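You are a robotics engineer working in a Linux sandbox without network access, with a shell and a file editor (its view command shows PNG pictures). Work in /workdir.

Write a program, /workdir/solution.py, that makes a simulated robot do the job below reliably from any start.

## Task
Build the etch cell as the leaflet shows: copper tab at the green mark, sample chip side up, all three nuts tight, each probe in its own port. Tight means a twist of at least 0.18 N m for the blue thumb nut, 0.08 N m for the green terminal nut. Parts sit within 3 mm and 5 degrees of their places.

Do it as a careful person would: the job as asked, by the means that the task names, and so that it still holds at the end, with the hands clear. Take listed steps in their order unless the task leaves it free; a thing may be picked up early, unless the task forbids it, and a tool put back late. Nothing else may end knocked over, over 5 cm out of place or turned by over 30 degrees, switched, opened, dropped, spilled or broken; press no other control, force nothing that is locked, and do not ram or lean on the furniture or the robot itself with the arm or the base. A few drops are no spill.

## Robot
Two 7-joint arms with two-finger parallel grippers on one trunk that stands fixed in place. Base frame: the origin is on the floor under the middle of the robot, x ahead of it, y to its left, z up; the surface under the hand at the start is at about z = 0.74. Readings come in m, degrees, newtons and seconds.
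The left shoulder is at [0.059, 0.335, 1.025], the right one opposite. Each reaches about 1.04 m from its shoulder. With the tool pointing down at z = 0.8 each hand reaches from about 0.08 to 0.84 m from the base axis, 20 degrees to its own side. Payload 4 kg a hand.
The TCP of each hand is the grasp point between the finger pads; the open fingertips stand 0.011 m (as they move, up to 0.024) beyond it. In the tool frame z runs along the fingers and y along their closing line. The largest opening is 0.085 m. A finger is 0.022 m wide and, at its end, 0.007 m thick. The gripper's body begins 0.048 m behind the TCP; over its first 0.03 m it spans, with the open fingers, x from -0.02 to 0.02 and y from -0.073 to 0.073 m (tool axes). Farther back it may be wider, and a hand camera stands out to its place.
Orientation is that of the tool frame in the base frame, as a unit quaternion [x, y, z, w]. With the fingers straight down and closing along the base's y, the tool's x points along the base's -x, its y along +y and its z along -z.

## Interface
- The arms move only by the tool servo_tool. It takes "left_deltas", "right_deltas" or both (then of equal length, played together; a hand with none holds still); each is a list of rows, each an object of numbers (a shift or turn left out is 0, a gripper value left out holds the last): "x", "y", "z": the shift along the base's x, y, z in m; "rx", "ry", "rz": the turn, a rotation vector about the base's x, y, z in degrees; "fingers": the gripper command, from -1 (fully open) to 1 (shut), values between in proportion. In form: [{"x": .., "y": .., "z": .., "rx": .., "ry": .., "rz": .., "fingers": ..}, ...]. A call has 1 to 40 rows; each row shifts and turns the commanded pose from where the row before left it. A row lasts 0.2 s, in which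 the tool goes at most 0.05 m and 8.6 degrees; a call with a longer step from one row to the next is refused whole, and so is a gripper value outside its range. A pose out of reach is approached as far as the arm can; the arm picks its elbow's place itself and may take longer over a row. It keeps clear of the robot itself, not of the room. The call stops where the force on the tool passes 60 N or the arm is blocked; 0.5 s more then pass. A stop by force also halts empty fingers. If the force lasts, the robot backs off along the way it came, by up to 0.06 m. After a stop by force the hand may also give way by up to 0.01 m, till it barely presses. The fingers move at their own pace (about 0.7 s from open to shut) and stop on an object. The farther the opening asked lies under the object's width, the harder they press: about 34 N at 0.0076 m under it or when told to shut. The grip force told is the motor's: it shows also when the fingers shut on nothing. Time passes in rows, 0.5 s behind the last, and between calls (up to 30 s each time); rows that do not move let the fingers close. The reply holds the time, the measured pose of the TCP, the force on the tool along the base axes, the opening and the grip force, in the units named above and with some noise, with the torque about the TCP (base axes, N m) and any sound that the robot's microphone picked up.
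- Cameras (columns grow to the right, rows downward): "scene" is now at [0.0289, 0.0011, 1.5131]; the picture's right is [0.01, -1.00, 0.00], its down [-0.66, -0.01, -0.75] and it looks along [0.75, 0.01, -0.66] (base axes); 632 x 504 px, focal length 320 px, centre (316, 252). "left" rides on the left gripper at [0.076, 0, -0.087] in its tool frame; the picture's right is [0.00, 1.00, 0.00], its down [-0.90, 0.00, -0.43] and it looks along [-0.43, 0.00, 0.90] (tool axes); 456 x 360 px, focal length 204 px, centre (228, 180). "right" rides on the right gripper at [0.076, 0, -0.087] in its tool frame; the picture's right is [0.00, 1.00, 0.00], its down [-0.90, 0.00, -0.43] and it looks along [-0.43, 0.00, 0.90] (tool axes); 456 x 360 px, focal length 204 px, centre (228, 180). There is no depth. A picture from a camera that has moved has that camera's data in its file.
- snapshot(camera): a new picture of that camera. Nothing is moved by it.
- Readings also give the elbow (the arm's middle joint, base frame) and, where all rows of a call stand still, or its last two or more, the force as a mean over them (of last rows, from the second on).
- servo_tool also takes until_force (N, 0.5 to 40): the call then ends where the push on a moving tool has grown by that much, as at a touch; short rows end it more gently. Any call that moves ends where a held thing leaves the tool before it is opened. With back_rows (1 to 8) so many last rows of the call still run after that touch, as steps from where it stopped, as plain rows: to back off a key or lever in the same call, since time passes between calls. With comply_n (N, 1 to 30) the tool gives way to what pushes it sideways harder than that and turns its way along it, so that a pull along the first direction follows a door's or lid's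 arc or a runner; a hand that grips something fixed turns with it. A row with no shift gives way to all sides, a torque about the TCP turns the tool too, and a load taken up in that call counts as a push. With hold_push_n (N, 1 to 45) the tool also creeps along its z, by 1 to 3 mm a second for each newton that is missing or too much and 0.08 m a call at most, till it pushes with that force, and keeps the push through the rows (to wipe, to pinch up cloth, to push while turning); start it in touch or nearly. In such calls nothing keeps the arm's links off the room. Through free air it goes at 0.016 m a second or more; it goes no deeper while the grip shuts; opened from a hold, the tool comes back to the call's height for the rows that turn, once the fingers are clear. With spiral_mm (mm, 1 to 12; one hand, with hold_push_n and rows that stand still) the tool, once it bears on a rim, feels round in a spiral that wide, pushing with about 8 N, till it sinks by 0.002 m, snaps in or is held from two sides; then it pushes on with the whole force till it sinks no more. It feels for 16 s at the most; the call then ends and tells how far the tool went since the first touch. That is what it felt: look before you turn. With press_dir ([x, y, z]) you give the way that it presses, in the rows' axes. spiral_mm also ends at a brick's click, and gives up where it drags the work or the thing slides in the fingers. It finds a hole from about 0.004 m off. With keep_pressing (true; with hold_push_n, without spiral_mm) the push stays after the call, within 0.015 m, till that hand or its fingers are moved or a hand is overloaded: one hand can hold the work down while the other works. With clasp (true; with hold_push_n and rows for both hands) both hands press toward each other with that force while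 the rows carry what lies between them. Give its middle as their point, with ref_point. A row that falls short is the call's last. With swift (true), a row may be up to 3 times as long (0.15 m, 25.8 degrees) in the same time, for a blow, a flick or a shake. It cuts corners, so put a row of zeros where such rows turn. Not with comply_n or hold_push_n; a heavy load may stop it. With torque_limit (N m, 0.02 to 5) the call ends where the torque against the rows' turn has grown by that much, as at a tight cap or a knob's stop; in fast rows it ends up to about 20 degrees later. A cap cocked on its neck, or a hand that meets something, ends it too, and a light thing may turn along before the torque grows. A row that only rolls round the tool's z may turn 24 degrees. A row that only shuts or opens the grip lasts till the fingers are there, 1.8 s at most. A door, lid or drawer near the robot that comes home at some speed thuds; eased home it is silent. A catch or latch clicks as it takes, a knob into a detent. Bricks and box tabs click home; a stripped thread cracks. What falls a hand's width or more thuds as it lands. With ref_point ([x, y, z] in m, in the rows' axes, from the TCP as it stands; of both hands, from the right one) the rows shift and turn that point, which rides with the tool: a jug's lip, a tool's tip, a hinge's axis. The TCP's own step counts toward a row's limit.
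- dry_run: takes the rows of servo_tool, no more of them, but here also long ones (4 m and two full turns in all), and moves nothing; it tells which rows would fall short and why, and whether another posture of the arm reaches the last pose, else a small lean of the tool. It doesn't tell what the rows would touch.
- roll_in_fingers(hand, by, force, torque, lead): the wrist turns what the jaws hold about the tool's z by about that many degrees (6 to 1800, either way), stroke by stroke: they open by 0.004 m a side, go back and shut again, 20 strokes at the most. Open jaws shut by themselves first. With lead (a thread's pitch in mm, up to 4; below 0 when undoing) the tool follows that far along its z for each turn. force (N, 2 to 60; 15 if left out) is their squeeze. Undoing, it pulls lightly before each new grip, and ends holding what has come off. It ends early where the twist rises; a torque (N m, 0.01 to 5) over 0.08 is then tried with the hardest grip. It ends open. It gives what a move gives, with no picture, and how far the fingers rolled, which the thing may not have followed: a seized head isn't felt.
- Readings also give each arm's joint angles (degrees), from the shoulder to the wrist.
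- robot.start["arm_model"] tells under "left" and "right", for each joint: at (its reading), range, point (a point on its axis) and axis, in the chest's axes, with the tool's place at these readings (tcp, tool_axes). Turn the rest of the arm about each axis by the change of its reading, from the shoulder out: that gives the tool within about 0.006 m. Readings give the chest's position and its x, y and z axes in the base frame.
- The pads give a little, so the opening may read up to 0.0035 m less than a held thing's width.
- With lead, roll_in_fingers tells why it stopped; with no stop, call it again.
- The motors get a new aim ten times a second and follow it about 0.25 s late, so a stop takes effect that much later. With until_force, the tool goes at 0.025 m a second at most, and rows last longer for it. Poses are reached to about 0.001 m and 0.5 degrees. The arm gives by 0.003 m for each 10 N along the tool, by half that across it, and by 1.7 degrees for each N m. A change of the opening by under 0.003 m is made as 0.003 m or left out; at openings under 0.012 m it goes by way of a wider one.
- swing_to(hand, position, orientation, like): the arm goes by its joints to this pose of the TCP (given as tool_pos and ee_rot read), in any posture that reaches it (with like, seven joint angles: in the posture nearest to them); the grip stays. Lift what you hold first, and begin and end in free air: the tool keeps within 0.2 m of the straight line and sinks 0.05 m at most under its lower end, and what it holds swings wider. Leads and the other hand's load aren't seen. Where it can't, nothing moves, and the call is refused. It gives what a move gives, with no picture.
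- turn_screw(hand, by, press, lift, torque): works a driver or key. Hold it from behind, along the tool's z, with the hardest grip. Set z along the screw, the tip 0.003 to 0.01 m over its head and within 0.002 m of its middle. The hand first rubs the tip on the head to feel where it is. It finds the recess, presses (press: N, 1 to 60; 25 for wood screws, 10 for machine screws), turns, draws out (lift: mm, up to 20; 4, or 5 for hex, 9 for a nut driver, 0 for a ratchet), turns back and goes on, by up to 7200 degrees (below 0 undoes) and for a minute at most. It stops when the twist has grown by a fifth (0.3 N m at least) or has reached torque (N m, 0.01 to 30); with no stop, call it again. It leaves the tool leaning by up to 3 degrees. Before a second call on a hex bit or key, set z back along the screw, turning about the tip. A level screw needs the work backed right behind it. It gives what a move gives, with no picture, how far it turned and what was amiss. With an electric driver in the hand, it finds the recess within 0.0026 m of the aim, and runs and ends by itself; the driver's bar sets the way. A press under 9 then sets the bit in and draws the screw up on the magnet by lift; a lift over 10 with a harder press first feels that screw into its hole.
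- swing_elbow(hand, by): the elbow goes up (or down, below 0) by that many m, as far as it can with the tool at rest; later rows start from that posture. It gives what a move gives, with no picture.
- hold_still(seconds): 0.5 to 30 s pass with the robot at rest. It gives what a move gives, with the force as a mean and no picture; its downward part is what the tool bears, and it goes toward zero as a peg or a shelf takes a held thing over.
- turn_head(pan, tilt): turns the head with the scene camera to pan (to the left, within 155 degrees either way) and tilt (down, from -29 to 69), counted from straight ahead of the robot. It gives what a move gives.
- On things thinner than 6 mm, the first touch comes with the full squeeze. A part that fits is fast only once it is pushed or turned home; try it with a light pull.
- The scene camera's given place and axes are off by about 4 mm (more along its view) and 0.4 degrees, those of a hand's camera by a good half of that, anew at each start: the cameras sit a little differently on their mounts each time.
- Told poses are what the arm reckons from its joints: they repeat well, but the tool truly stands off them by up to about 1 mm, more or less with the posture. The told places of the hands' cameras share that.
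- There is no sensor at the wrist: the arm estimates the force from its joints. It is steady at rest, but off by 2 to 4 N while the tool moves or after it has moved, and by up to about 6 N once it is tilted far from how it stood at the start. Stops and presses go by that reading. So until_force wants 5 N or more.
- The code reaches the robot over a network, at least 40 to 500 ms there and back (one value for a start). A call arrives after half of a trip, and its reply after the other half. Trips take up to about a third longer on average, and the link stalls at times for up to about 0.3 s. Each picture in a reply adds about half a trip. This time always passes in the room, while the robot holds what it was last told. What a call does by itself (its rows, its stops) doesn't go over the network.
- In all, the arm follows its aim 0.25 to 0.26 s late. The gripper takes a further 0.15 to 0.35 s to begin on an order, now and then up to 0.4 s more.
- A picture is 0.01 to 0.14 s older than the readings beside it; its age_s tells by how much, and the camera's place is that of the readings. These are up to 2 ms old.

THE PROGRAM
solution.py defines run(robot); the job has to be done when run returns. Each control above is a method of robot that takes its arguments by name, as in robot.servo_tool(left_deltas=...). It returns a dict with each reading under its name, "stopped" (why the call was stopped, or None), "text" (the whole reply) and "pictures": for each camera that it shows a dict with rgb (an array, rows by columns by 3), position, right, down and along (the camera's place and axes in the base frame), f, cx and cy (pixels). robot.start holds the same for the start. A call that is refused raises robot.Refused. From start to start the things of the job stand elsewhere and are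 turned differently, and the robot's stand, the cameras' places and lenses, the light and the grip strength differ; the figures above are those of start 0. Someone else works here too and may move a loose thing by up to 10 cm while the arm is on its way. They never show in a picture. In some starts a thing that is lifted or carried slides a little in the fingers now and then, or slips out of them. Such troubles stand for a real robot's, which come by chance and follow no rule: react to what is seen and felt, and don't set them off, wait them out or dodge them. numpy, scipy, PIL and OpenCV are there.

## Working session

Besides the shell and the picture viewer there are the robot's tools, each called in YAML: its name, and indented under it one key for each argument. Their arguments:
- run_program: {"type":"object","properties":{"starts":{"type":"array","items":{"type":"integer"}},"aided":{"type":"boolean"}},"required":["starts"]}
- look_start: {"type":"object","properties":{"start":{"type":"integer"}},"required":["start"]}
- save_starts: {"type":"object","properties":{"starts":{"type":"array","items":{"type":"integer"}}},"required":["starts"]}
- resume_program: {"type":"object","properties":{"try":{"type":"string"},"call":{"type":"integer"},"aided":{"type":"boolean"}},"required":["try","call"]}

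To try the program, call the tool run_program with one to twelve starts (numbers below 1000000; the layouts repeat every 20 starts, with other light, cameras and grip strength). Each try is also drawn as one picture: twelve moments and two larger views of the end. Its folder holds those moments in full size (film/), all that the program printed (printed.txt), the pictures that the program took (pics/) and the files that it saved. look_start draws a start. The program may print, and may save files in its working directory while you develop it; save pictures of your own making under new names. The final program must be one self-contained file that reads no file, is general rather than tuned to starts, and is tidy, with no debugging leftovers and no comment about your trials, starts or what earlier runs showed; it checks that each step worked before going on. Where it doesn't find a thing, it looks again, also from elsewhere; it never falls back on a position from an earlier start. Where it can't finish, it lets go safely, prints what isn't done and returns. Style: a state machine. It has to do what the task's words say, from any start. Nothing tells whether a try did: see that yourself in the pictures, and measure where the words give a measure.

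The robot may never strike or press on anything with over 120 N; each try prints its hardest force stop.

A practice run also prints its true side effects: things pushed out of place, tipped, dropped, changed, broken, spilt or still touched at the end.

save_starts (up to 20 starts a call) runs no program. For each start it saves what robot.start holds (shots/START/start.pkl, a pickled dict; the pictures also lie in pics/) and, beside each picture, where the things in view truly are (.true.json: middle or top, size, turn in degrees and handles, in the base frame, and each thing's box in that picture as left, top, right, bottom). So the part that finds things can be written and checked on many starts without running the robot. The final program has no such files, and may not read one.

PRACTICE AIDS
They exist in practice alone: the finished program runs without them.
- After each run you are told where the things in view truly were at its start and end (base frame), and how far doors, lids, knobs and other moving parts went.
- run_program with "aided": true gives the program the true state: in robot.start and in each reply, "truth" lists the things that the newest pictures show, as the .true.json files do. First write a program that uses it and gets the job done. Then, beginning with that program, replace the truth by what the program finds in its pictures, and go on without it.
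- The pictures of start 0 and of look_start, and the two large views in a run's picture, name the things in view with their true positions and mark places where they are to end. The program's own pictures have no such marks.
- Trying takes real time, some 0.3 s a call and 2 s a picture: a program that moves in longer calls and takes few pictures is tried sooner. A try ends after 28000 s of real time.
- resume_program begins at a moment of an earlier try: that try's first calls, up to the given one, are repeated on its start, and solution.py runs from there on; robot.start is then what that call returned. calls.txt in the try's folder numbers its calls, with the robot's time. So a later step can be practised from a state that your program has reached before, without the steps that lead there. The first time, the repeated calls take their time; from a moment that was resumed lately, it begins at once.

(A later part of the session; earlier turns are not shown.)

```bash
cd /workdir; cat src/f_job.py
```

```text
# ---------------------------------------------------------------------------------------------
# The job
# ---------------------------------------------------------------------------------------------

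class State(Enum):
    SURVEY = auto()
    NEXT_STEP = auto()
    LOCATE = auto()
    SEARCH = auto()
    CHOOSE = auto()
    PICK = auto()
    SET_DOWN = auto()
    ALIGN = auto()
    INSERT = auto()
    TIGHTEN = auto()
    CHECK = auto()
    INSPECT = auto()
    RECOVER = auto()
    FINISH = auto()
    DONE = auto()


SURVEY_PLACES = ((540, 40), (640, 190), (540, 330), (640, 450))     # for the left hand; mirrored for the right
SURVEY_ROLLS = (90, 170, 240, 40)       # each new sweep looks from another side
MOST_TROUBLES = 10                      # in one step


class Job:
    def __init__(self, robot):
        self.link = Link(robot)
        self.hands = [Hand(self.link, name) for name in ("left", "right")]
        self.hand = self.hands[0]
        self.world = World()
        self.state = State.SURVEY
        self.done = {}          # the part that each finished step has put in place
        self.step = STEPS[0]
        self.thing = None       # the part of the current step
        self.views = []         # the current hand's newest pictures of it
        self.plan = None
        self.to_seat = False    # whether the plan takes the part to its seat, not just to a better place
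        self.held = None        # the part's pose in the tool's frame
        self.outdated = True    # whether the whole table has to be looked at anew
        self.troubles, self.detours = Counter(), Counter()      # for each step
        self.misses = self.sweeps = 0

    def run(self):
        while self.state is not State.DONE:
            self.state = self.advance()

    def advance(self):
        try:
            return getattr(self, self.state.name.lower())()
        except Trouble as trouble:
            self.troubles[self.step] += 1
            print(f"{self.step.kind.name}: {trouble}")
            return State.RECOVER if self.troubles[self.step] < MOST_TROUBLES else State.FINISH

    # Helpers for moving and looking

    def use(self, hand):
        """Makes this the working hand, with the other one out of its way."""
        if hand is not self.hand:
            self.rise()
            self.views = []
        self.hand = hand
        for other in self.hands:
            if other is not hand:
                other.park()

    def clear_height(self):
        """The height of the TCP at which the hand, with what it holds, passes over everything."""
        if self.held is None:
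            return self.world.top() + 45
        return self.world.top(but=self.thing) + 15 + max(30, carry(self.held, self.thing.kind.hull())[:, 2].max())

    def rise(self):
        if self.hand.pose[2, 3] < self.clear_height() - 3:
            self.hand.move(at_height(self.hand.pose, self.clear_height()))

    def look_from(self, pose):
        self.hand.travel(pose, self.clear_height(), step=45.0 if self.held is None else 28.0)
        return self.hand.look()

    def look_at(self, point, distance):
        """Two pictures of the point from different sides."""
        over = at_height(level(point), max(point[2] + distance, self.clear_height()))[:3, 3]
        poses = [self.hand.upright(over, roll + 25 * ((self.troubles[self.step] + 1) % 3 - 1)) @ frame((10, 0, 0)) for roll in (165, 85)]
        self.rise()
        self.hand.set_fingers(WIDEST)
        self.views = [self.look_from(pose) for pose in poses]

    def sweep(self, hand):
        """Pictures of the hand's half of the table."""
        self.use(hand)
        hand.set_fingers(WIDEST)
        roll = SURVEY_ROLLS[self.sweeps % len(SURVEY_ROLLS)]
        return [self.look_from(hand.upright(np.array((x, hand.side * y, 950.0)), roll)) for x, y in SURVEY_PLACES]

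    def calibrate_hand(self):
        hand, base = self.hand, self.world.base.pose
        fit = calibrate([self.look_from(hand.upright(base[:3, 3] + 160 * UP, roll)) for roll in (30, 100, 170, 240)], base)
        if fit.quality < 0.7:
            hand.mount[:] = 0
            raise Trouble(f"the {hand.name} camera could not be calibrated")
        hand.height_error, hand.calibrated = fit.pose[2, 3] - TABLE_Z, True
        self.world.move_base(at_height(fit.pose, TABLE_Z))

    def sight_cell(self, view):
        if not self.world.sight_cell(view, self.carried(view)):
            self.outdated = True
            raise Trouble("the base is not where it was")

    # Helpers for the held part

    def carried(self, view):
        """What the hand held in this view."""
        return [] if self.held is None else [Thing(self.thing.kind, view.tool @ self.held)]

    def measure_held(self, view):
        """Measures how the part sits in the fingers; returns how far its farthest point has slid."""
        kind, before = self.thing.kind, view.tool @ self.held
        if not self.hand.holds(kind.width):
            raise Trouble("it is no longer in the fingers")
        pads = view.tool @ frame((fingertip(kind.width) - grip_band(kind)[1]) * UP)
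        fit = fit_edges(kind, before, [view], (4, 0.4, 3, 0.5, 4, 0.4) if isinstance(kind, Slab) else
                        (3, 0.2, 0, 0, 3 * (kind in PROBES), 0), axes=pads)
        if isinstance(kind, Round) and norm((fit.pose - before)[:3, 3]) > 1.5:
            # One picture hardly tells a round part's depth, so that is only left free once it has slid.
            fit = fit_edges(kind, before, [view], (3, 0.2, 2, 0, 4, 0), axes=pads)
        if not believed(kind, fit, expected=True):
            raise Trouble("it does not sit in the fingers as it should")
        self.held = inv(view.tool) @ fit.pose
        return norm(carry(fit.pose, kind.hull()) - carry(before, kind.hull()), axis=1).max()

    def release(self):
        if self.held is not None:
            self.thing.pose, self.held = self.hand.pose @ self.held, None
        self.hand.set_fingers(self.thing.kind.width + 2 * FINGER_GAP)
        self.hand.feel(raised(self.hand.pose, 12), 4)

    def over_seat(self, height):
        """The tool's pose that has the held part at this height over its seat."""
        goal = self.world.seat(self.step, like=self.plan.goal)
        if self.step.thread:
            tool = goal @ self.plan.grip
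            return shifted(tool, goal[:3, 3] + height * UP - (tool @ self.held)[:3, 3])
        return raised(goal, height) @ inv(self.held)

    def height_over_seat(self):
        return (self.hand.pose @ self.held - self.world.seat(self.step))[2, 3]

    def missed(self):
        """Backs off the guide. A flat round part may have tipped unseen, so it is put back and taken anew."""
        self.misses += 1
        self.hand.feel(at_height(self.hand.pose, self.over_seat(self.step.entry + 10)[2, 3]), 3, force=25)
        if self.misses > 2 or self.thing.kind in (CHIP, RING, *NUTS):
            raise Trouble("it does not go in")
        return State.ALIGN

    def seated(self, step, thing, views):
        """Whether the pictures show the part in this step's seat; if so, the step is done."""
        if not self.world.sight_seated(step, thing, views):
            return False
        self.done[step] = thing
        return True

    # Helpers for planning

    def seat_target(self):
        step = self.step
        seat = raised(self.world.seat(step, like=self.thing.pose), step.drop)
        return Target(spun(seat) if isinstance(step.kind, Round) else [seat], step.entry - step.drop, step.lowest_tips,
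                      along_axis=step.thread is not None)

    def spot_targets(self):
        """Ways to set the part down in front of the base, the most useful first."""
        kind = self.thing.kind
        spot = free_spot(self.world.base.pose, self.world.things(but=self.thing), 110 if isinstance(kind, Slab) else 60)
        upright = level((*spot, TABLE_Z), yaw_of(self.world.base.pose))
        if isinstance(kind, Slab):
            return [Target([upright @ level((0, 0, 0), turn + side * off) for turn in kind.turns for side in (-1, 1)])
                    for off in (0, 45, 90)]
        lying = centred_at(kind, np.array((*spot, TABLE_Z + kind.width / 2)), 90)
        return [Target(spun(upright))] * (kind not in PROBES) + [Target([
            turned(lying, way * UP, middle_of(kind, lying)) @ level((0, 0, 0), over)
            for way in (60, 90, 120, 240, 270, 300) for over in (0, 180)])]

    def plan_move(self):
        """The best way to the part's seat or, failing that, to a better place to take it from."""
        thing, world = self.thing, self.world
        direct = [self.seat_target()] if tilt_of(thing.pose) < 8 or thing.kind in (*PROBES, COPPER) else []
        for target in direct + self.spot_targets():
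            for hand in sorted(self.hands, key=lambda hand: hand is not self.hand):
                for plan in islice(plan_moves(thing, target, [hand], world.things(but=thing)), 12):
                    take, leave = plan.start @ plan.grip, plan.goal @ plan.grip
                    if hand.can_follow([take, raised(take, LIFT), raised(leave, target.entry + 15), leave]):
                        return plan, target in direct
        raise Trouble("no way was found to take it")

    def count_detour(self):
        self.plan = None
        self.detours[self.step] += 1
        if self.detours[self.step] > 8:
            raise Trouble("it does not get any nearer to its seat")

    # States

    def survey(self):
        """Finds the things of the job, and calibrates both cameras on the base."""
        world, views = self.world, []
        if self.thing is None:
            for hand in self.hands:
                hand.park()
        for hand in self.hands:
            views += self.sweep(hand)
            found = world.find_base(views)
            if found and not hand.calibrated:
                self.calibrate_hand()
        self.sweeps += 1
        if not found:
            raise Trouble("the base was not seen")
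        for hand in self.hands:
            if not hand.calibrated:
                self.use(hand)
                self.calibrate_hand()
        world.find_all(views)
        self.outdated = False
        return State.NEXT_STEP

    def next_step(self):
        step = next((step for step in STEPS if step not in self.done), None)
        if step is None:
            return State.INSPECT
        self.step, seat = step, self.world.seat(step)
        loose = [thing for thing in self.world.parts if thing.kind is step.kind and not thing.seated]
        self.thing = min(loose, key=lambda thing: np.inf if thing.pose is None else apart(thing.pose, seat))
        self.plan = None
        return State.LOCATE

    def locate(self):
        """Looks at the part from two sides, close by."""
        thing, world = self.thing, self.world
        if thing.pose is None:
            return State.SEARCH
        point, seat = middle_of(thing.kind, thing.pose), world.seat(self.step)
        self.use(self.plan.hand if self.plan else min(self.hands, key=lambda hand: (
            max(norm((point - hand.shoulder)[:2]), 690), norm(seat[:3, 3] - hand.shoulder))))
        self.look_at(point, 125 if isinstance(thing.kind, Slab) else 100)
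        if apart(thing.pose, seat) < 8:
            self.sight_cell(self.views[-1])
            if not self.step.thread and self.seated(self.step, thing, self.views):
                return State.NEXT_STEP
        fit = world.fit(thing, thing.pose, self.views)
        if not believed(thing.kind, fit):
            return State.SEARCH
        thing.pose = fit.pose
        if self.step.thread and apart(thing.pose, world.seat(self.step)) < 3 and tilt_of(thing.pose) < 8:
            return State.TIGHTEN
        return State.CHOOSE

    def search(self):
        """Looks for the part in the newest pictures, then all over the table."""
        print(f"{self.step.kind.name}: looking for it")
        self.count_detour()
        if self.views and self.world.find(self.thing, self.views):
            return State.LOCATE
        views = []
        self.sweeps += 1
        for hand in sorted(self.hands, key=lambda hand: hand is not self.hand):
            views += self.sweep(hand)
            if self.world.find(self.thing, views):
                return State.LOCATE
        raise Trouble("it is nowhere to be seen")

    def choose(self):
        self.plan, self.to_seat = self.plan_move()
        self.thing.pose = self.plan.start
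        return State.PICK if self.plan.hand is self.hand else State.LOCATE

    def pick(self):
        hand, thing, kind, grip = self.hand, self.thing, self.thing.kind, self.plan.grip
        hand.set_fingers(kind.width + 2 * FINGER_GAP)
        view = self.look_from(raised(thing.pose @ grip, 32))
        if isinstance(kind, Slab):
            fit = fit_edges(kind, thing.pose, [view], (3, 3, 0, 0, 0, 2))
        else:
            fit = fit_round(kind, thing.pose, [view], (3, 3, 0, 0, 0, 0), others=self.world.screens(but=thing))
        if not believed(kind, fit, expected=True) or apart(fit.pose, thing.pose) > 4:
            raise Trouble("it is no longer where it was seen")
        thing.pose = self.plan.start = between(fit.pose, thing.pose, 0.5)
        goal = thing.pose @ grip
        if not (hand.feel(raised(goal, 5), 4) and hand.feel(goal, 1.5)) and hand.pose[2, 3] > goal[2, 3] + 1.5:
            raise Trouble("the fingers met something on the way down")
        hand.set_fingers(0)
        if not hand.holds(kind.width):
            raise Trouble("the fingers did not get hold of it")
        # The fingers centre the part and turn it square to their pads.
        off = inv(goal) @ hand.pose
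        self.held = inv(grip @ frame((off[0, 3], 0, off[2, 3]), (0, turn_between(np.eye(4), off)[1], 0)))
        hand.move(raised(hand.pose, LIFT), step=14)
        self.measure_held(hand.look())
        self.misses = 0
        return State.ALIGN if self.to_seat else State.SET_DOWN

    def set_down(self):
        self.measure_held(self.look_from(raised(self.plan.goal, 25) @ inv(self.held)))
        if not self.lower(self.plan.goal):
            raise Trouble("something is in the way where it was to be set down")
        self.release()
        self.count_detour()
        return State.LOCATE

    def lower(self, place):
        """Lowers the held part to a place; returns whether it all but got there."""
        goal = place @ inv(self.held)
        if self.hand.feel(raised(goal, 5), 3):
            self.hand.feel(goal, 1)
        return self.hand.pose[2, 3] < goal[2, 3] + 6

    def align(self):
        """Brings the part just over its guide, measuring both in the same pictures."""
        hand, step = self.hand, self.step
        goal = self.over_seat(step.entry + 8)
        view = self.look_from(at_height(goal, max(goal[2, 3], self.clear_height())))
        self.measure_held(view)
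        self.sight_cell(view)
        self.world.sight_host(step, view, self.carried(view))
        for height in (6, 4.5, 3, 2):
            if not hand.feel(self.over_seat(step.entry + height), 4):
                raise Trouble("it met something over its seat")
            view = hand.look()
            self.measure_held(view)
            self.world.sight_cell(view, self.carried(view))
            self.world.sight_host(step, view, self.carried(view))
            points = carry(self.held, step.kind.hull())
            errors = carry(view.tool, points) - carry(self.over_seat(step.entry + height), points)
            if norm(errors[:, :2], axis=1).max() < step.play:
                break
        return State.INSERT

    def insert(self):
        """Feeds the part onto its guide, looks whether it has caught on it, and lowers it to its seat."""
        hand, step = self.hand, self.step
        end = step.thread.length if step.thread else step.drop
        first = max(step.entry - 7, end)
        hand.feel(self.over_seat(first), 1.2)
        slid = self.measure_held(hand.look())
        if self.height_over_seat() > first + 2 or slid > (2.5 if isinstance(step.kind, Slab) else 1.0):
            return self.missed()
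        if first < end + 4 or hand.feel(self.over_seat(end + 3), 3, force=9):
            hand.feel(self.over_seat(end - 2 * bool(step.thread)), 1)
        if self.height_over_seat() > end + 2:
            return self.missed()
        if step.thread:
            return State.TIGHTEN
        self.release()
        return State.CHECK

    def tighten(self):
        """Screws the nut down till the twist is reached, and again till it turns no further."""
        hand, thing, thread = self.hand, self.thing, self.step.thread
        if self.held is None:
            self.reach_round_nut()
        thing.pose, self.held = hand.pose @ self.held, None
        lowest = raised(hand.pose, (self.world.seat(self.step) - thing.pose)[2, 3])
        back, forth = (self.roll_room(lowest, way) for way in (1, -1))
        cramped = back + forth < 360
        start = turned(hand.pose, cramped * back * UP, lowest[:3, 3])
        turned_by, free = 0.0, cramped
        while turned_by < 360 * (thread.length / thread.pitch + 2.5):
            here = at_height(start, max(start[2, 3] - thread.pitch * turned_by / 360, lowest[2, 3]))
            # Beside the cell's body the hand has room for short strokes only.
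            if free and hand.stroke(here, back + forth, thing.kind.width, thread):
                turned_by += back + forth
                continue
            hand.set_fingers(thing.kind.width + 2 * FINGER_GAP)
            hand.move(here)
            rolled, tight = hand.screw(back + forth if cramped else 720, thread)
            turned_by += max(rolled, 20)
            if tight and rolled < 15:
                self.release()
                return State.CHECK
            free = cramped and not tight
        raise Trouble("it does not get tight")

    def roll_room(self, tool, way):
        """How far the hand, with the nut in its seat, can roll one way (1 is counterclockwise); 180 if all round."""
        things, width = self.world.things(but=self.thing), self.thing.kind.width
        return next((angle - 1 for angle in range(1, 181)
                     if hand_room(things, turned(tool, way * angle * UP, tool[:3, 3]), width) < 1.5), 180)

    def reach_round_nut(self):
        """Brings the open fingers round a nut that is already on its stud."""
        thing = self.thing
        thing.pose = at_height(self.world.seat(self.step), thing.pose[2, 3])
        plans = plan_moves(thing, self.seat_target(), self.hands, self.world.things(but=thing))
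        self.plan = next(plans, None)
        if self.plan is None:
            raise Trouble("no way was found to take it")
        self.use(self.plan.hand)
        self.hand.set_fingers(thing.kind.width + 2 * FINGER_GAP)
        goal = at_height(self.plan.goal, thing.pose[2, 3]) @ self.plan.grip
        self.sight_cell(self.look_from(at_height(goal, self.clear_height())))
        if not self.hand.feel(at_height(self.world.seat(self.step, like=self.plan.goal), thing.pose[2, 3]) @ self.plan.grip, 3):
            raise Trouble("the fingers met something on the way down")
        self.held = inv(self.plan.grip)

    def check(self):
        """Looks whether the part is in its seat."""
        self.look_at(middle_of(self.step.kind, self.world.seat(self.step)), 100)
        self.world.sight_cell(self.views[-1])
        if not self.seated(self.step, self.thing, self.views):
            raise Trouble("it is not seen in its seat")
        return State.NEXT_STEP

    def inspect(self):
        """Looks over the finished cell; a lid or a probe that is no longer in its seat is put there again."""
        self.look_at(self.world.seat(STEPS[-1])[:3, 3] + 50 * UP, 100)
        self.sight_cell(self.views[-1])
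        for step, thing in list(self.done.items()):
            if step.kind in (LID, *PROBES) and not self.seated(step, thing, self.views):
                thing.seated = False
                del self.done[step]
                raise Trouble(f"the {step.kind.name} is no longer in its seat")
        return State.FINISH

    def empty_hand(self):
        """Puts back what the hand holds where it was taken from, and gets the hand clear."""
        hand = self.hand
        if self.held is not None and hand.holds(self.thing.kind.width):
            goal = self.plan.start @ inv(self.held)
            hand.travel(at_height(goal, max(goal[2, 3] + LIFT, self.clear_height())), self.clear_height(), step=28.0)
            self.lower(self.plan.start)
        elif self.held is not None:
            self.thing.pose, self.held = at_height(hand.pose @ self.held, TABLE_Z + TRAY_FLOOR), None
        if self.thing is not None and hand.pose[2, 3] < self.clear_height() - 3 or self.held is not None:
            self.release()
        self.rise()

    def recover(self):
        """Starts the step afresh; after repeated trouble, with a new look at the whole table."""
        self.empty_hand()
        return State.SURVEY if self.outdated or self.troubles[self.step] % 3 == 0 else State.NEXT_STEP

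    def finish(self):
        """Leaves the hands empty and clear, and tells what isn't done."""
        for action in (self.empty_hand, *(hand.park for hand in self.hands)):
            try:
                action()
            except Trouble as trouble:
                print(f"While getting clear: {trouble}")
        missing = [step.kind.name for step in STEPS if step not in self.done]
        print(f"Not done: {', '.join(missing)}." if missing else "The etch cell is built.")
        return State.DONE


def run(robot):
    Job(robot).run()
```

```bash
cd /workdir; cat dev/tail.py; cat dev/build.sh dev/res.sh dev/lg.sh dev/mock.py dev/core.py dev/p3.py; ls runs
```

```text
# ======================================= DEV ONLY ============================================
import os as _os, pickle as _pk, json as _js, time as _tm, traceback as _tb, sys as _sys, io as _io
_CFG = _js.load(open('/workdir/dev/cfg.json'))
_LOG = None
_N = [0]; _LAST = ['left']
def _P(*a):
    print(*a, file=_LOG, flush=True)
def _ps(T):
    return 'None' if T is None else '[%.1f %.1f %.1f y%.1f t%.1f]' % (*T[:3, 3], yaw_of(T), tilt_of(T))
def _d(a, b):
    d = inv(a) @ b
    return '(%.2f %.2f %.2f | %.1f %.1f %.1f)' % (*d[:3, 3], *turn_between(np.eye(4), d))
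_print = print
def print(*a, **k):
    if 'file' in k: return _print(*a, **k)
    _P('PRINT', *a)
    _print('#%d' % _N[0], *a)

_call = Link.call
def _logged_call(self, control, **kw):
    t = _tm.time()
    try:
        r = _call(self, control, **kw)
    except Trouble as e:
        _P('  REFUSED', control, e); raise
    if control != 'dry_run' or _CFG.get('count_dry', True): _N[0] += 1
    h = kw.get('hand') or kw.get('camera') or ('left' if 'left_deltas' in kw else 'right')
    R = self.readings
    if control == 'snapshot':
        p = dict(r['pictures'][h]); cv2.imwrite('views/%03d.png' % _N[0], p.pop('rgb')[..., ::-1])
        _pk.dump((p, 1000 * np.array(R[h + '_tool_pos']) - _HE.get(h, 0) * UP, h, 1000 * R[h + '_opening']), open('views/%03d.pkl' % _N[0], 'wb'))
    elif control == 'hold_still' and kw['seconds'] == 0.5:
        h = _LAST[0]; _P('  #%d hold %s F %s' % (_N[0], np.round(np.array(R[h + '_tool_pos']) * 1000, 1).tolist(), R.get(h + '_mean force')))
    elif control == 'dry_run':
        _P('  #%d dry %s' % (_N[0], r['text'][:200]))
    else:
        rows = kw.get(h + '_deltas', []); _LAST[0] = h
        extra = {k: v for k, v in kw.items() if 'deltas' not in k and k not in ('hand', 'position', 'orientation', 'like')}
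        _P('  #%d t%.0f %s %s n%d %s pos %s F %s open %.1f gf %.0f j %s %s' % (_N[0], R['time_s'], control[:5], h[0], len(rows), extra or '', np.round(np.array(R[h + '_tool_pos']) * 1000, 1).tolist(), R[h + '_contact_force'], 1000 * R[h + '_opening'], R[h + '_grasp_force'], [int(v) for v in R[h + '_joint angles']], 'STOP ' + r['stopped'][:110] if r['stopped'] else '') + (' yaw %.0f tq %s' % (yaw_of(frame(turn=Rotation.from_quat(R[h + '_ee_rot']).as_rotvec(degrees=True)) @ DOWN), R[h + '_wrist_torque'][2]) if 'torque_limit' in kw or control == 'roll_in_fingers' else ''))
        known = ('time_s', 'left', 'right', 'chest', 'head', 'stopped')
        rest = [l for l in r['text'].split('\n') if not l.startswith(known)]
        if rest: _P('     ', ' | '.join(rest)[:400])
    return r
Link.call = _logged_call

_look = Hand.look
def _logged_look(self):
    _HE[self.name] = self.height_error
    v = _look(self); v.n = _N[0]; v.opening = self.opening
    _META[v.n] = (self.name, v.opening)
    return v
Hand.look = _logged_look
_META = {}; _FITS = []; _HE = {}
_DEPTH = [0]
def _wrap_fit(f, name):
    def g(kind, guess, views, *a, **k):
        _DEPTH[0] += 1
        try: fit = f(kind, guess, views, *a, **k)
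        finally: _DEPTH[0] -= 1
        if not _DEPTH[0]:
            ns = [v.n for v in views]
            G = guess if np.ndim(guess) == 2 else centred_at(kind, guess)
            _P('    %s %s %s q%.2f %s d%s' % (name, kind.name, ns, fit.quality, _ps(fit.pose), _d(G, fit.pose)))
            _FITS.append((name, kind.name, ns, G, fit.pose, fit.quality))
        return fit
    return g
fit_edges = _wrap_fit(fit_edges, 'edge'); fit_round = _wrap_fit(fit_round, 'round'); fit_any_way_up = _wrap_fit(fit_any_way_up, 'any')
_cal = calibrate
def calibrate(views, base):
    f = _cal(views, base); _P('    calibrate', np.round(views[0].mount, 2), _ps(f.pose), 'q%.2f' % f.quality); return f

if _CFG.get('troubles'): MOST_TROUBLES = _CFG['troubles']
if _CFG.get('lenient'):
    _check = Job.check
    def _lenient(self):
        try: return _check(self)
        except Trouble as e:
            if 'not seen in its seat' not in str(e): raise
            print('LENIENT', self.step.kind.name, e)
            self.thing.pose, self.thing.seated = self.world.seat(self.step), True; self.done[self.step] = self.thing
            return State.NEXT_STEP
    Job.check = _lenient
_KINDS = {k.name: k for k in [BASE, PLATE_TRAY, CELL_TRAY, LEAFLET] + [s.kind for s in STEPS]}
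class _Pickler(_pk.Pickler):
    def persistent_id(self, o):
        if isinstance(o, (Slab, Round)): return ('kind', o.name)
        if isinstance(o, Step): return ('step', STEPS.index(o))
        if isinstance(o, State): return ('state', o.name)
        if isinstance(o, Link): return ('link',)
        if isinstance(o, type) and o in (Job, Hand, World, Thing, Plan, Target): return ('cls', o.__name__)
        if isinstance(o, View): return ('view', o.n, o.mount)
def _save(job, name):
    with open(name, 'wb') as f: _Pickler(f).dump(job)
def _view(folder, n, mount):
    p, tcp, name, opening = _pk.load(open('%s/views/%03d.pkl' % (folder, n), 'rb'))
    p['rgb'] = cv2.imread('%s/views/%03d.png' % (folder, n))[..., ::-1]
    v = View(p, tcp, mount, opening); v.n = n
    return v
def _load(name, link):
    class U(_pk.Unpickler):
        def persistent_load(self, i):
            if i[0] == 'view':
                try: return _view(_os.path.dirname(_os.path.dirname(name)), i[1], i[2])
                except Exception: return None
            return {'kind': lambda: _KINDS[i[1]], 'step': lambda: STEPS[i[1]], 'state': lambda: State[i[1]], 'link': lambda: link, 'cls': lambda: globals()[i[1]]}[i[0]]()
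    job = U(open(name, 'rb')).load()
    job.views = [v for v in job.views if v is not None]
    return job

def run(robot):
    global _LOG
    _LOG = open('log.txt', 'w'); _os.makedirs('states', exist_ok=True); _os.makedirs('views', exist_ok=True)
    t0 = _tm.time(); _prev = None
    if _CFG.get('resume'):
        link = Link(robot); job = _load(_CFG['resume'], link)
        link.readings = {**_pk.load(open(_CFG['resume'] + '.r', 'rb')), **link.readings}
        _N[0] = int(_os.path.basename(_CFG['resume']).split('_')[0])
    else:
        job = Job(robot)
    if _CFG.get('patch'): globals()['job'] = job; exec(open(_CFG['patch']).read(), globals())
    try:
        while job.state is not State.DONE:
            name = 'states/%04d_%s' % (_N[0], job.state.name)
            _save(job, name); _pk.dump({k: v for k, v in job.link.readings.items() if k not in ('pictures', 'truth')}, open(name + '.r', 'wb'))
            _pk.dump(dict(meta=_META, fits=_FITS, mounts={h.name: h.mount for h in job.hands}), open('meta.pkl', 'wb'))
            _P('== %s %s call %d real %.0f' % (job.state.name, job.step.kind.name, _N[0], _tm.time() - t0))
            if job.state is State.PICK:
                p = job.plan; _P('    plan', p.hand.name, 'seat' if job.to_seat else 'spot', 'grip', _d(np.eye(4) @ DOWN, p.grip), 'take', _ps(p.start @ p.grip @ DOWN), 'leave', _ps(p.goal @ p.grip @ DOWN))
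            if job.state is State.NEXT_STEP and _prev is State.SURVEY:
                for t in job.world.things(): _P('    found', t.kind.name, _ps(t.pose))
                miss = [t.kind.name for t in job.world.parts if t.pose is None]
                if miss: _print('not found in survey', miss)
            if _CFG.get('stop') and job.state.name == _CFG['stop'][0] and len(job.done) >= _CFG['stop'][1]: break
            _prev = job.state; job.state = job.advance()
    except Exception:
        _P(_tb.format_exc()); _print(_tb.format_exc()[-700:])
    _pk.dump(dict(meta=_META, fits=_FITS, mounts={h.name: h.mount for h in job.hands}), open('meta.pkl', 'wb'))
    _print('steps done', len(job.done), 'calls', _N[0], 'real %.0f' % (_tm.time() - t0), 'cpu %.0f' % _tm.process_time(), 'MB', __import__('resource').getrusage(0).ru_maxrss // 1024)
#!/bin/bash
# build.sh dev '{"stop":["NEXT_STEP",0]}' | build.sh final
cd /workdir
if [ "$1" = dev ]; then cat src/*.py dev/tail.py > solution.py; echo "${2:-{\}}" > dev/cfg.json; else cat src/*.py > solution.py; fi
python3 -m py_compile solution.py && rm -rf __pycache__
#!/bin/bash
# res.sh RUN STATEFILE ['extra json'] : build for resuming
cd /workdir; d=$(ls -d runs/$1* | head -1); f=$(ls $d/states/$2* | grep -v '\.r$' | tail -1); echo $f
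dev/build.sh dev "{\"resume\":\"/workdir/$f\"${3:+,$3}}"
#!/bin/bash
# lg.sh RUN from_call to_call : part of the log
f=$(ls -d /workdir/runs/$1* | head -1)/log.txt
awk -v a=$2 -v b=${3:-99999} '{ if (match($0,/^  #[0-9]+/)) n=substr($1,2)+0; if (n>=a && n<=b) print }' $f | grep -v " hold " | sed "s/{'until_force': \([0-9]*\)[.0]*}/u\1/; s/servo //; s/, /,/g; s/ j \[[^]]*\]//; s/the force on the tool changed by as much as was asked.*/force/" | cut -c1-${4:-170}
import os,glob,sys,json,time
os.environ['OMP_NUM_THREADS']='1'
import __main__
src=''.join(open(f).read() for f in sorted(glob.glob('/workdir/src/*.py')))+open('/workdir/dev/tail.py').read()
open('/workdir/dev/cell_all.py','w').write(src)
G=__main__.__dict__
exec(compile(src,'/workdir/dev/cell_all.py','exec'),G)
G['_LOG']=open('/dev/null','w')
import pickle,numpy as np
np.set_printoptions(precision=2,suppress=True,linewidth=200)
def loadjob(path):
    path=[f for f in glob.glob('/workdir/runs/'+path) if not f.endswith('.r')][0]
    class R: start=pickle.load(open(path+'.r','rb'))
    link=G['Link'](R); job=G['_load'](path,link)
    G['Hand'].can_follow=lambda s,p:True
    return job
G['loadjob']=loadjob
import os,glob
os.environ['OMP_NUM_THREADS']='1'
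exec(compile(''.join(open(f).read() for f in sorted(glob.glob('/workdir/src/*.py'))),'/workdir/dev/cell_all.py','exec'))
open('/workdir/dev/cell_all.py','w').write(''.join(open(f).read() for f in sorted(glob.glob('/workdir/src/*.py'))))
import pickle,json,time
from lib import sheet,load
np.set_printoptions(precision=2,suppress=True,linewidth=200)
def overlay(view,items,sc=2):
    im=cv2.resize(view.rgb,None,fx=sc,fy=sc,interpolation=cv2.INTER_CUBIC).clip(0,255).astype(np.uint8).copy()
    for kind,pose in items:
        if pose is None: continue
        P=edge_samples(kind)[0] if isinstance(kind,Slab) else kind.hull()
        for u in (view.project(carry(pose,P))+.5)*sc-.5:
            if 0<=u[0]<im.shape[1]-1 and 0<=u[1]<im.shape[0]-1: im[int(round(u[1])),int(round(u[0]))]=(255,0,255)
    return im
def ps(T): return 'None' if T is None else '[%.1f %.1f %.1f yaw %.1f tilt %.1f]'%(*T[:3,3],yaw_of(T),tilt_of(T))

import sys
def rundir(n): return sorted(glob.glob('/workdir/runs/%03d_*'%n))[0] if isinstance(n,int) else glob.glob('/workdir/runs/'+n+'*')[0]
def meta(run): return pickle.load(open(rundir(run)+'/meta.pkl','rb'))
def getview(run,n,M=None):
    d=rundir(run); p,tcp,name,opening=pickle.load(open('%s/views/%03d.pkl'%(d,n),'rb'))
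    p['rgb']=cv2.imread('%s/views/%03d.png'%(d,n))[...,::-1]
    v=View(p,tcp,(M or meta(run))['mounts'][name],opening); v.n=n; v.raw=p['rgb']; return v
KINDS={k.name:k for k in [BASE,PLATE_TRAY,CELL_TRAY,LEAFLET]+[s.kind for s in STEPS]}
_TRUTH={t['name']+str(i):t for i,t in enumerate(job.link.readings['truth'])}
def _collect(self):
    out=[]; seen=[]
    items=[t for t in _ALL if any(w in t['name'] for w in ('nut','ring','chip','sample')) and 'plate' not in t['name']]
    items.sort(key=lambda t:-t['centre'][1])
    for t in items:
        p=1000*np.array(t['centre'])
        if any(norm(p-q)<12 for q in seen): continue
        seen.append(p)
        try:
            self.use(min(self.hands,key=lambda h:norm(p-h.shoulder)))
            self.look_at(p+np.array((2,-2,0)),100)
            now=[u for u in self.link.readings['truth'] if u['name']==t['name']]
            u=min(now,key=lambda u:norm(1000*np.array(u['centre'])-p)) if now else t
            out.append(([v.n for v in self.views],u))
        except Trouble as e: _P('trouble',e)
    _pk.dump(out,open('looks.pkl','wb')); _pk.dump(_ALL,open('truth.pkl','wb'))
    # scatter
    self.use(self.hands[1]); h=self.hand; rng=np.random.default_rng(1); rows=[]
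    top=h.upright(self.world.base.pose[:3,3]+(0,-86,150)); h.travel(top,self.clear_height())
    def go(d,n,**k):
        self.link.call('servo_tool',right_deltas=[dict(zip('xyz',map(float,np.array(d)/1000/n)))]*n,**k); return h.pose[:3,3].copy()
    cmd=h.pose[:3,3].copy()
    for trial in range(4):
        for d,n in [((*rng.normal(0,.5,2),-30),8),((*rng.normal(0,.4,2),-4),3),((0,0,-1),1),((0,0,-2),2),((0,0,-2),2),((0,0,-4),4),((*rng.normal(0,.4,2),0),1),((0,0,-2),2),((0,0,-2),2),((0,0,47),5)]:
            cmd=cmd+d; rows.append((d,go(d,n,until_force=15)-cmd))
    _pk.dump(rows,open('scatter.pkl','wb'))
    return State.DONE
_ALL=list(job.link.readings['truth'])
_c2=Link.call
def _tc(self,control,**kw):
    r=_c2(self,control,**kw)
    if control=='snapshot' and _N[0]<70:
        for t in r.get('truth',[]):
            if not any(u['name']==t['name'] and norm(np.subtract(u['centre'],t['centre']))<.012 for u in _ALL): _ALL.append(t)
    return r
Link.call=_tc
Job.next_step=_collect
002_start6
003_start0
004_start2
004_start7
005_start6
006_start0
007_start2
008_start2
009_start2
010_start2
011_start2
012_start2
013_start2
014_start2
015_start2
016_start2
017_start2
018_start20
018_start21
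018_start22
018_start23
018_start25
018_start26
018_start35
018_start39
019_start101
019_start104
019_start105
019_start106
019_start108
019_start109
019_start110
019_start111
019_start112
019_start113
019_start114
019_start118
```

```bash
cd /workdir/dev; cat slides.py | head -40; timeout 500 python3 slides.py 018 2>&1 | tail -70 | cut -c1-200
```

```text
# slides.py BATCH : in-hand fits that moved by over 1 mm or 1 degree, or have a low quality
import sys,re,glob
for d in sorted(glob.glob('/workdir/runs/%s_*'%sys.argv[1])):
    state=kind=''; out=[]
    for l in open(d+'/log.txt'):
        m=re.match(r'== (\w+) (.*) call',l)
        if m: state,kind=m.groups(); continue
        m=re.match(r'    edge (.*) \[(\d+)\] q([\d.]+) .* d\((.*)\|(.*)\)',l)
        if m and m[1]==kind and state in('PICK','ALIGN','INSERT','SET_DOWN') and not any(k in kind for k in sys.argv[2:]):
            v=[float(x) for x in (m[4]+m[5]).split()]
            if max(map(abs,v))>1 or float(m[3])<.8: out.append('%s %s %s q%s %s'%(kind[:6],state[:2],m[2],m[3],' '.join('%.1f'%x for x in v)))
    print(d[-7:],' ; '.join(out))
start20 purple AL 154 q0.70 0.1 0.0 -0.0 -0.0 0.0 0.0 ; green  PI 511 q1.00 1.2 0.0 0.5 0.0 -0.0 -0.0 ; grey l AL 725 q0.87 1.2 0.1 0.9 -0.3 0.2 0.0 ; grey l AL 728 q0.77 -0.4 0.0 -0.3 0.1 -0.0 -0.0 ;
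start21 copper AL 75 q1.00 -0.6 0.2 -3.7 0.8 4.6 0.0 ; purple PI 154 q0.69 0.1 -0.0 0.0 0.0 0.0 0.0 ; purple AL 157 q0.57 -0.0 0.0 -0.0 -0.0 -0.0 0.0 ; purple PI 181 q0.62 -0.2 -0.0 0.0 -0.0 -0.0 0.0 
start22 purple PI 150 q0.60 1.1 0.0 -0.1 -0.0 0.0 -0.0 ; purple PI 174 q0.55 1.0 0.0 -0.1 0.0 0.0 -0.0 ; purple PI 198 q0.60 0.8 0.0 -0.1 -0.0 0.0 0.0 ; purple PI 250 q0.60 1.3 -0.0 -0.1 0.0 -0.0 0.0
start23 purple PI 150 q0.55 0.2 0.0 0.0 0.0 0.0 -0.0 ; purple PI 174 q0.55 0.6 0.0 -0.0 0.0 -0.0 0.0 ; purple PI 198 q0.55 0.5 0.0 -0.0 0.0 0.0 0.0 ; purple PI 250 q0.53 0.5 0.0 -0.0 0.0 0.0 0.0
start25 purple PI 150 q0.53 1.1 -0.0 0.0 0.0 -0.0 0.0 ; purple PI 174 q0.53 1.4 -0.0 -0.0 -0.0 0.0 0.0 ; purple PI 198 q0.53 1.3 0.0 -0.0 0.0 -0.0 0.0 ; purple PI 250 q0.53 1.3 0.0 0.0 -0.0 -0.0 0.0
start26 
start35 purple PI 179 q0.62 0.4 -0.0 0.0 0.0 -0.0 0.0 ; purple AL 182 q0.56 0.2 0.0 0.0 -0.0 0.0 -0.0 ; purple PI 206 q0.60 0.3 -0.0 -0.0 -0.0 -0.0 0.0 ; purple AL 209 q0.55 0.2 0.0 -0.0 -0.0 0.0 0.0 
start39 grey l AL 702 q0.89 2.0 -0.0 1.1 -0.1 0.8 -0.1 ; grey l AL 705 q0.84 -1.4 -0.0 -0.7 -0.3 -0.5 0.1 ; black  AL 785 q0.73 -3.3 -0.0 0.1 -0.0 2.9 0.0 ; black  AL 785 q0.73 -3.2 -0.0 -0.1 -0.0 3.1
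```

```bash
cd /workdir/dev; cat t14.py; cat t17.py; cat t18.py; cat ed.py
```

```text
import mock,glob,os,pickle,sys
B=sys.argv[1]
for d in sorted(glob.glob('/workdir/runs/%s_*'%B)):
    st=[f for f in sorted(glob.glob(d+'/states/*')) if not f.endswith('.r')]
    log=open(d+'/log.txt').read()
    for f in st:
        if not f.endswith('INSERT'): continue
        job=loadjob(f[len('/workdir/runs/'):]); n=int(os.path.basename(f)[:4])
        if isinstance(job.step.kind,Slab) and job.step.kind is not LID: continue
        want=job.over_seat(job.step.entry); now=job.hand.pose; R=want[:3,:3].T
        import re
        seq=[]
        for k in range(n+1,n+7):
            m=re.search(r'  #%d (hold|t\d+ servo .*? pos) (\[.*?\]) F (\[.*?\])(.*)'%k,log)
            if m and 'open' in m.group(4) and ' n1 ' in m.group(1): break
            if m: p=np.array(eval(m.group(2))); e=R@(p-want[:3,3]); seq.append('(%.1f %.1f z%.0f)%s'%(e[0],e[1],-e[2],'*' if 'STOP' in m.group(4) else ''))
        e=R@(now-want)[:3,3]; a=R@(job.hand.aim-want)[:3,3] if job.hand.aim is not None else [9,9]
        _print(d[-7:],n,job.step.kind.name[:10],job.hand.name[0],'yaw%4.0f'%yaw_of(want@DOWN),'aim (%.1f %.1f) hover (%.1f %.1f)'%(a[0],a[1],e[0],e[1]),*seq)
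import mock,glob,os,pickle,sys,time
K={'purple':CHIP,'orange':RING,'blue':THUMB_NUT,'green':TERMINAL_NUT}
for d in sorted(glob.glob('/workdir/runs/019_*'))[int(sys.argv[1])::2]:
    run=d.split('/')[-1]
    for ns,t in pickle.load(open(d+'/looks.pkl','rb')):
        kind=K[t['name'].split()[0]]; c=1000*np.array(t['centre'])
        if t['tilt']<3 and not(kind is RING and (c[2]<745 or c[0]>700)): continue
        job=loadjob(run+'/states/*NEXT_STEP'); W=job.world
        M=pickle.load(open(d+'/meta.pkl','rb')); views=[_view(d,n,M['mounts'][M['meta'][n][0]]) for n in ns]
        i=next(i for i,s in enumerate(STEPS) if s.kind is kind)
        for j in range(i): W.parts[j].pose=W.seat(STEPS[j]); W.parts[j].seated=True
        cands=[p for p in W.parts if p.kind is kind]
        th=min(cands,key=lambda p:1e3 if p.pose is None else (norm(p.pose[:3,3]-c) if norm(p.pose[:3,3]-c)<30 else 1e4))
        job.thing,job.step=th,STEPS[i]; job.hand=min(job.hands,key=lambda h:norm(h.shoulder-c))
        f=W.fit(th,centred_at(kind,c),views); th.pose=f.pose; out=[]; t0=time.time()
        for k in range(5):
            try: p,seat=job.plan_move()
            except Trouble as e: out.append('NO WAY'); break
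            tl=lambda T:'%.0f'%tilt_of(T@p.grip@DOWN)
            out.append('%s:%s>%s(t%s>%s ov%.1f)'%(p.hand.name[0],'%.0f'%tilt_of(p.start),'seat' if seat else '%.0f'%tilt_of(p.goal),tl(p.start),tl(p.goal),overlap(kind,p.grip)))
            if seat: break
            th.pose=p.goal; job.hand=p.hand
        _print(run[-3:],kind.name[:6],c[:2],'brg %.0f q%.2f'%(bearing(f.pose[:3,2]),f.quality),*out,'%.0fs'%(time.time()-t0))
from core import *
import re
for r in ('019_start101','019_start108','019_start112','018_start21','018_start39'):
    print(r); L=open(rundir(r)+'/log.txt').read().split('== NEXT_STEP')[0]
    for l in L.split('\n'):
        if 'edge beige' in l: print(l[:140])
def sub(p,a,b):
    p='/workdir/src/'+p; s=open(p).read(); assert s.count(a)==1,(p,s.count(a),a); open(p,'w').write(s.replace(a,b))
def span(p,a,b,new):
    p='/workdir/src/'+p; s=open(p).read(); assert s.count(a)==1,(p,s.count(a),a); i=s.index(a); j=s.index(b,i+1); open(p,'w').write(s[:i]+new+s[j:])
```

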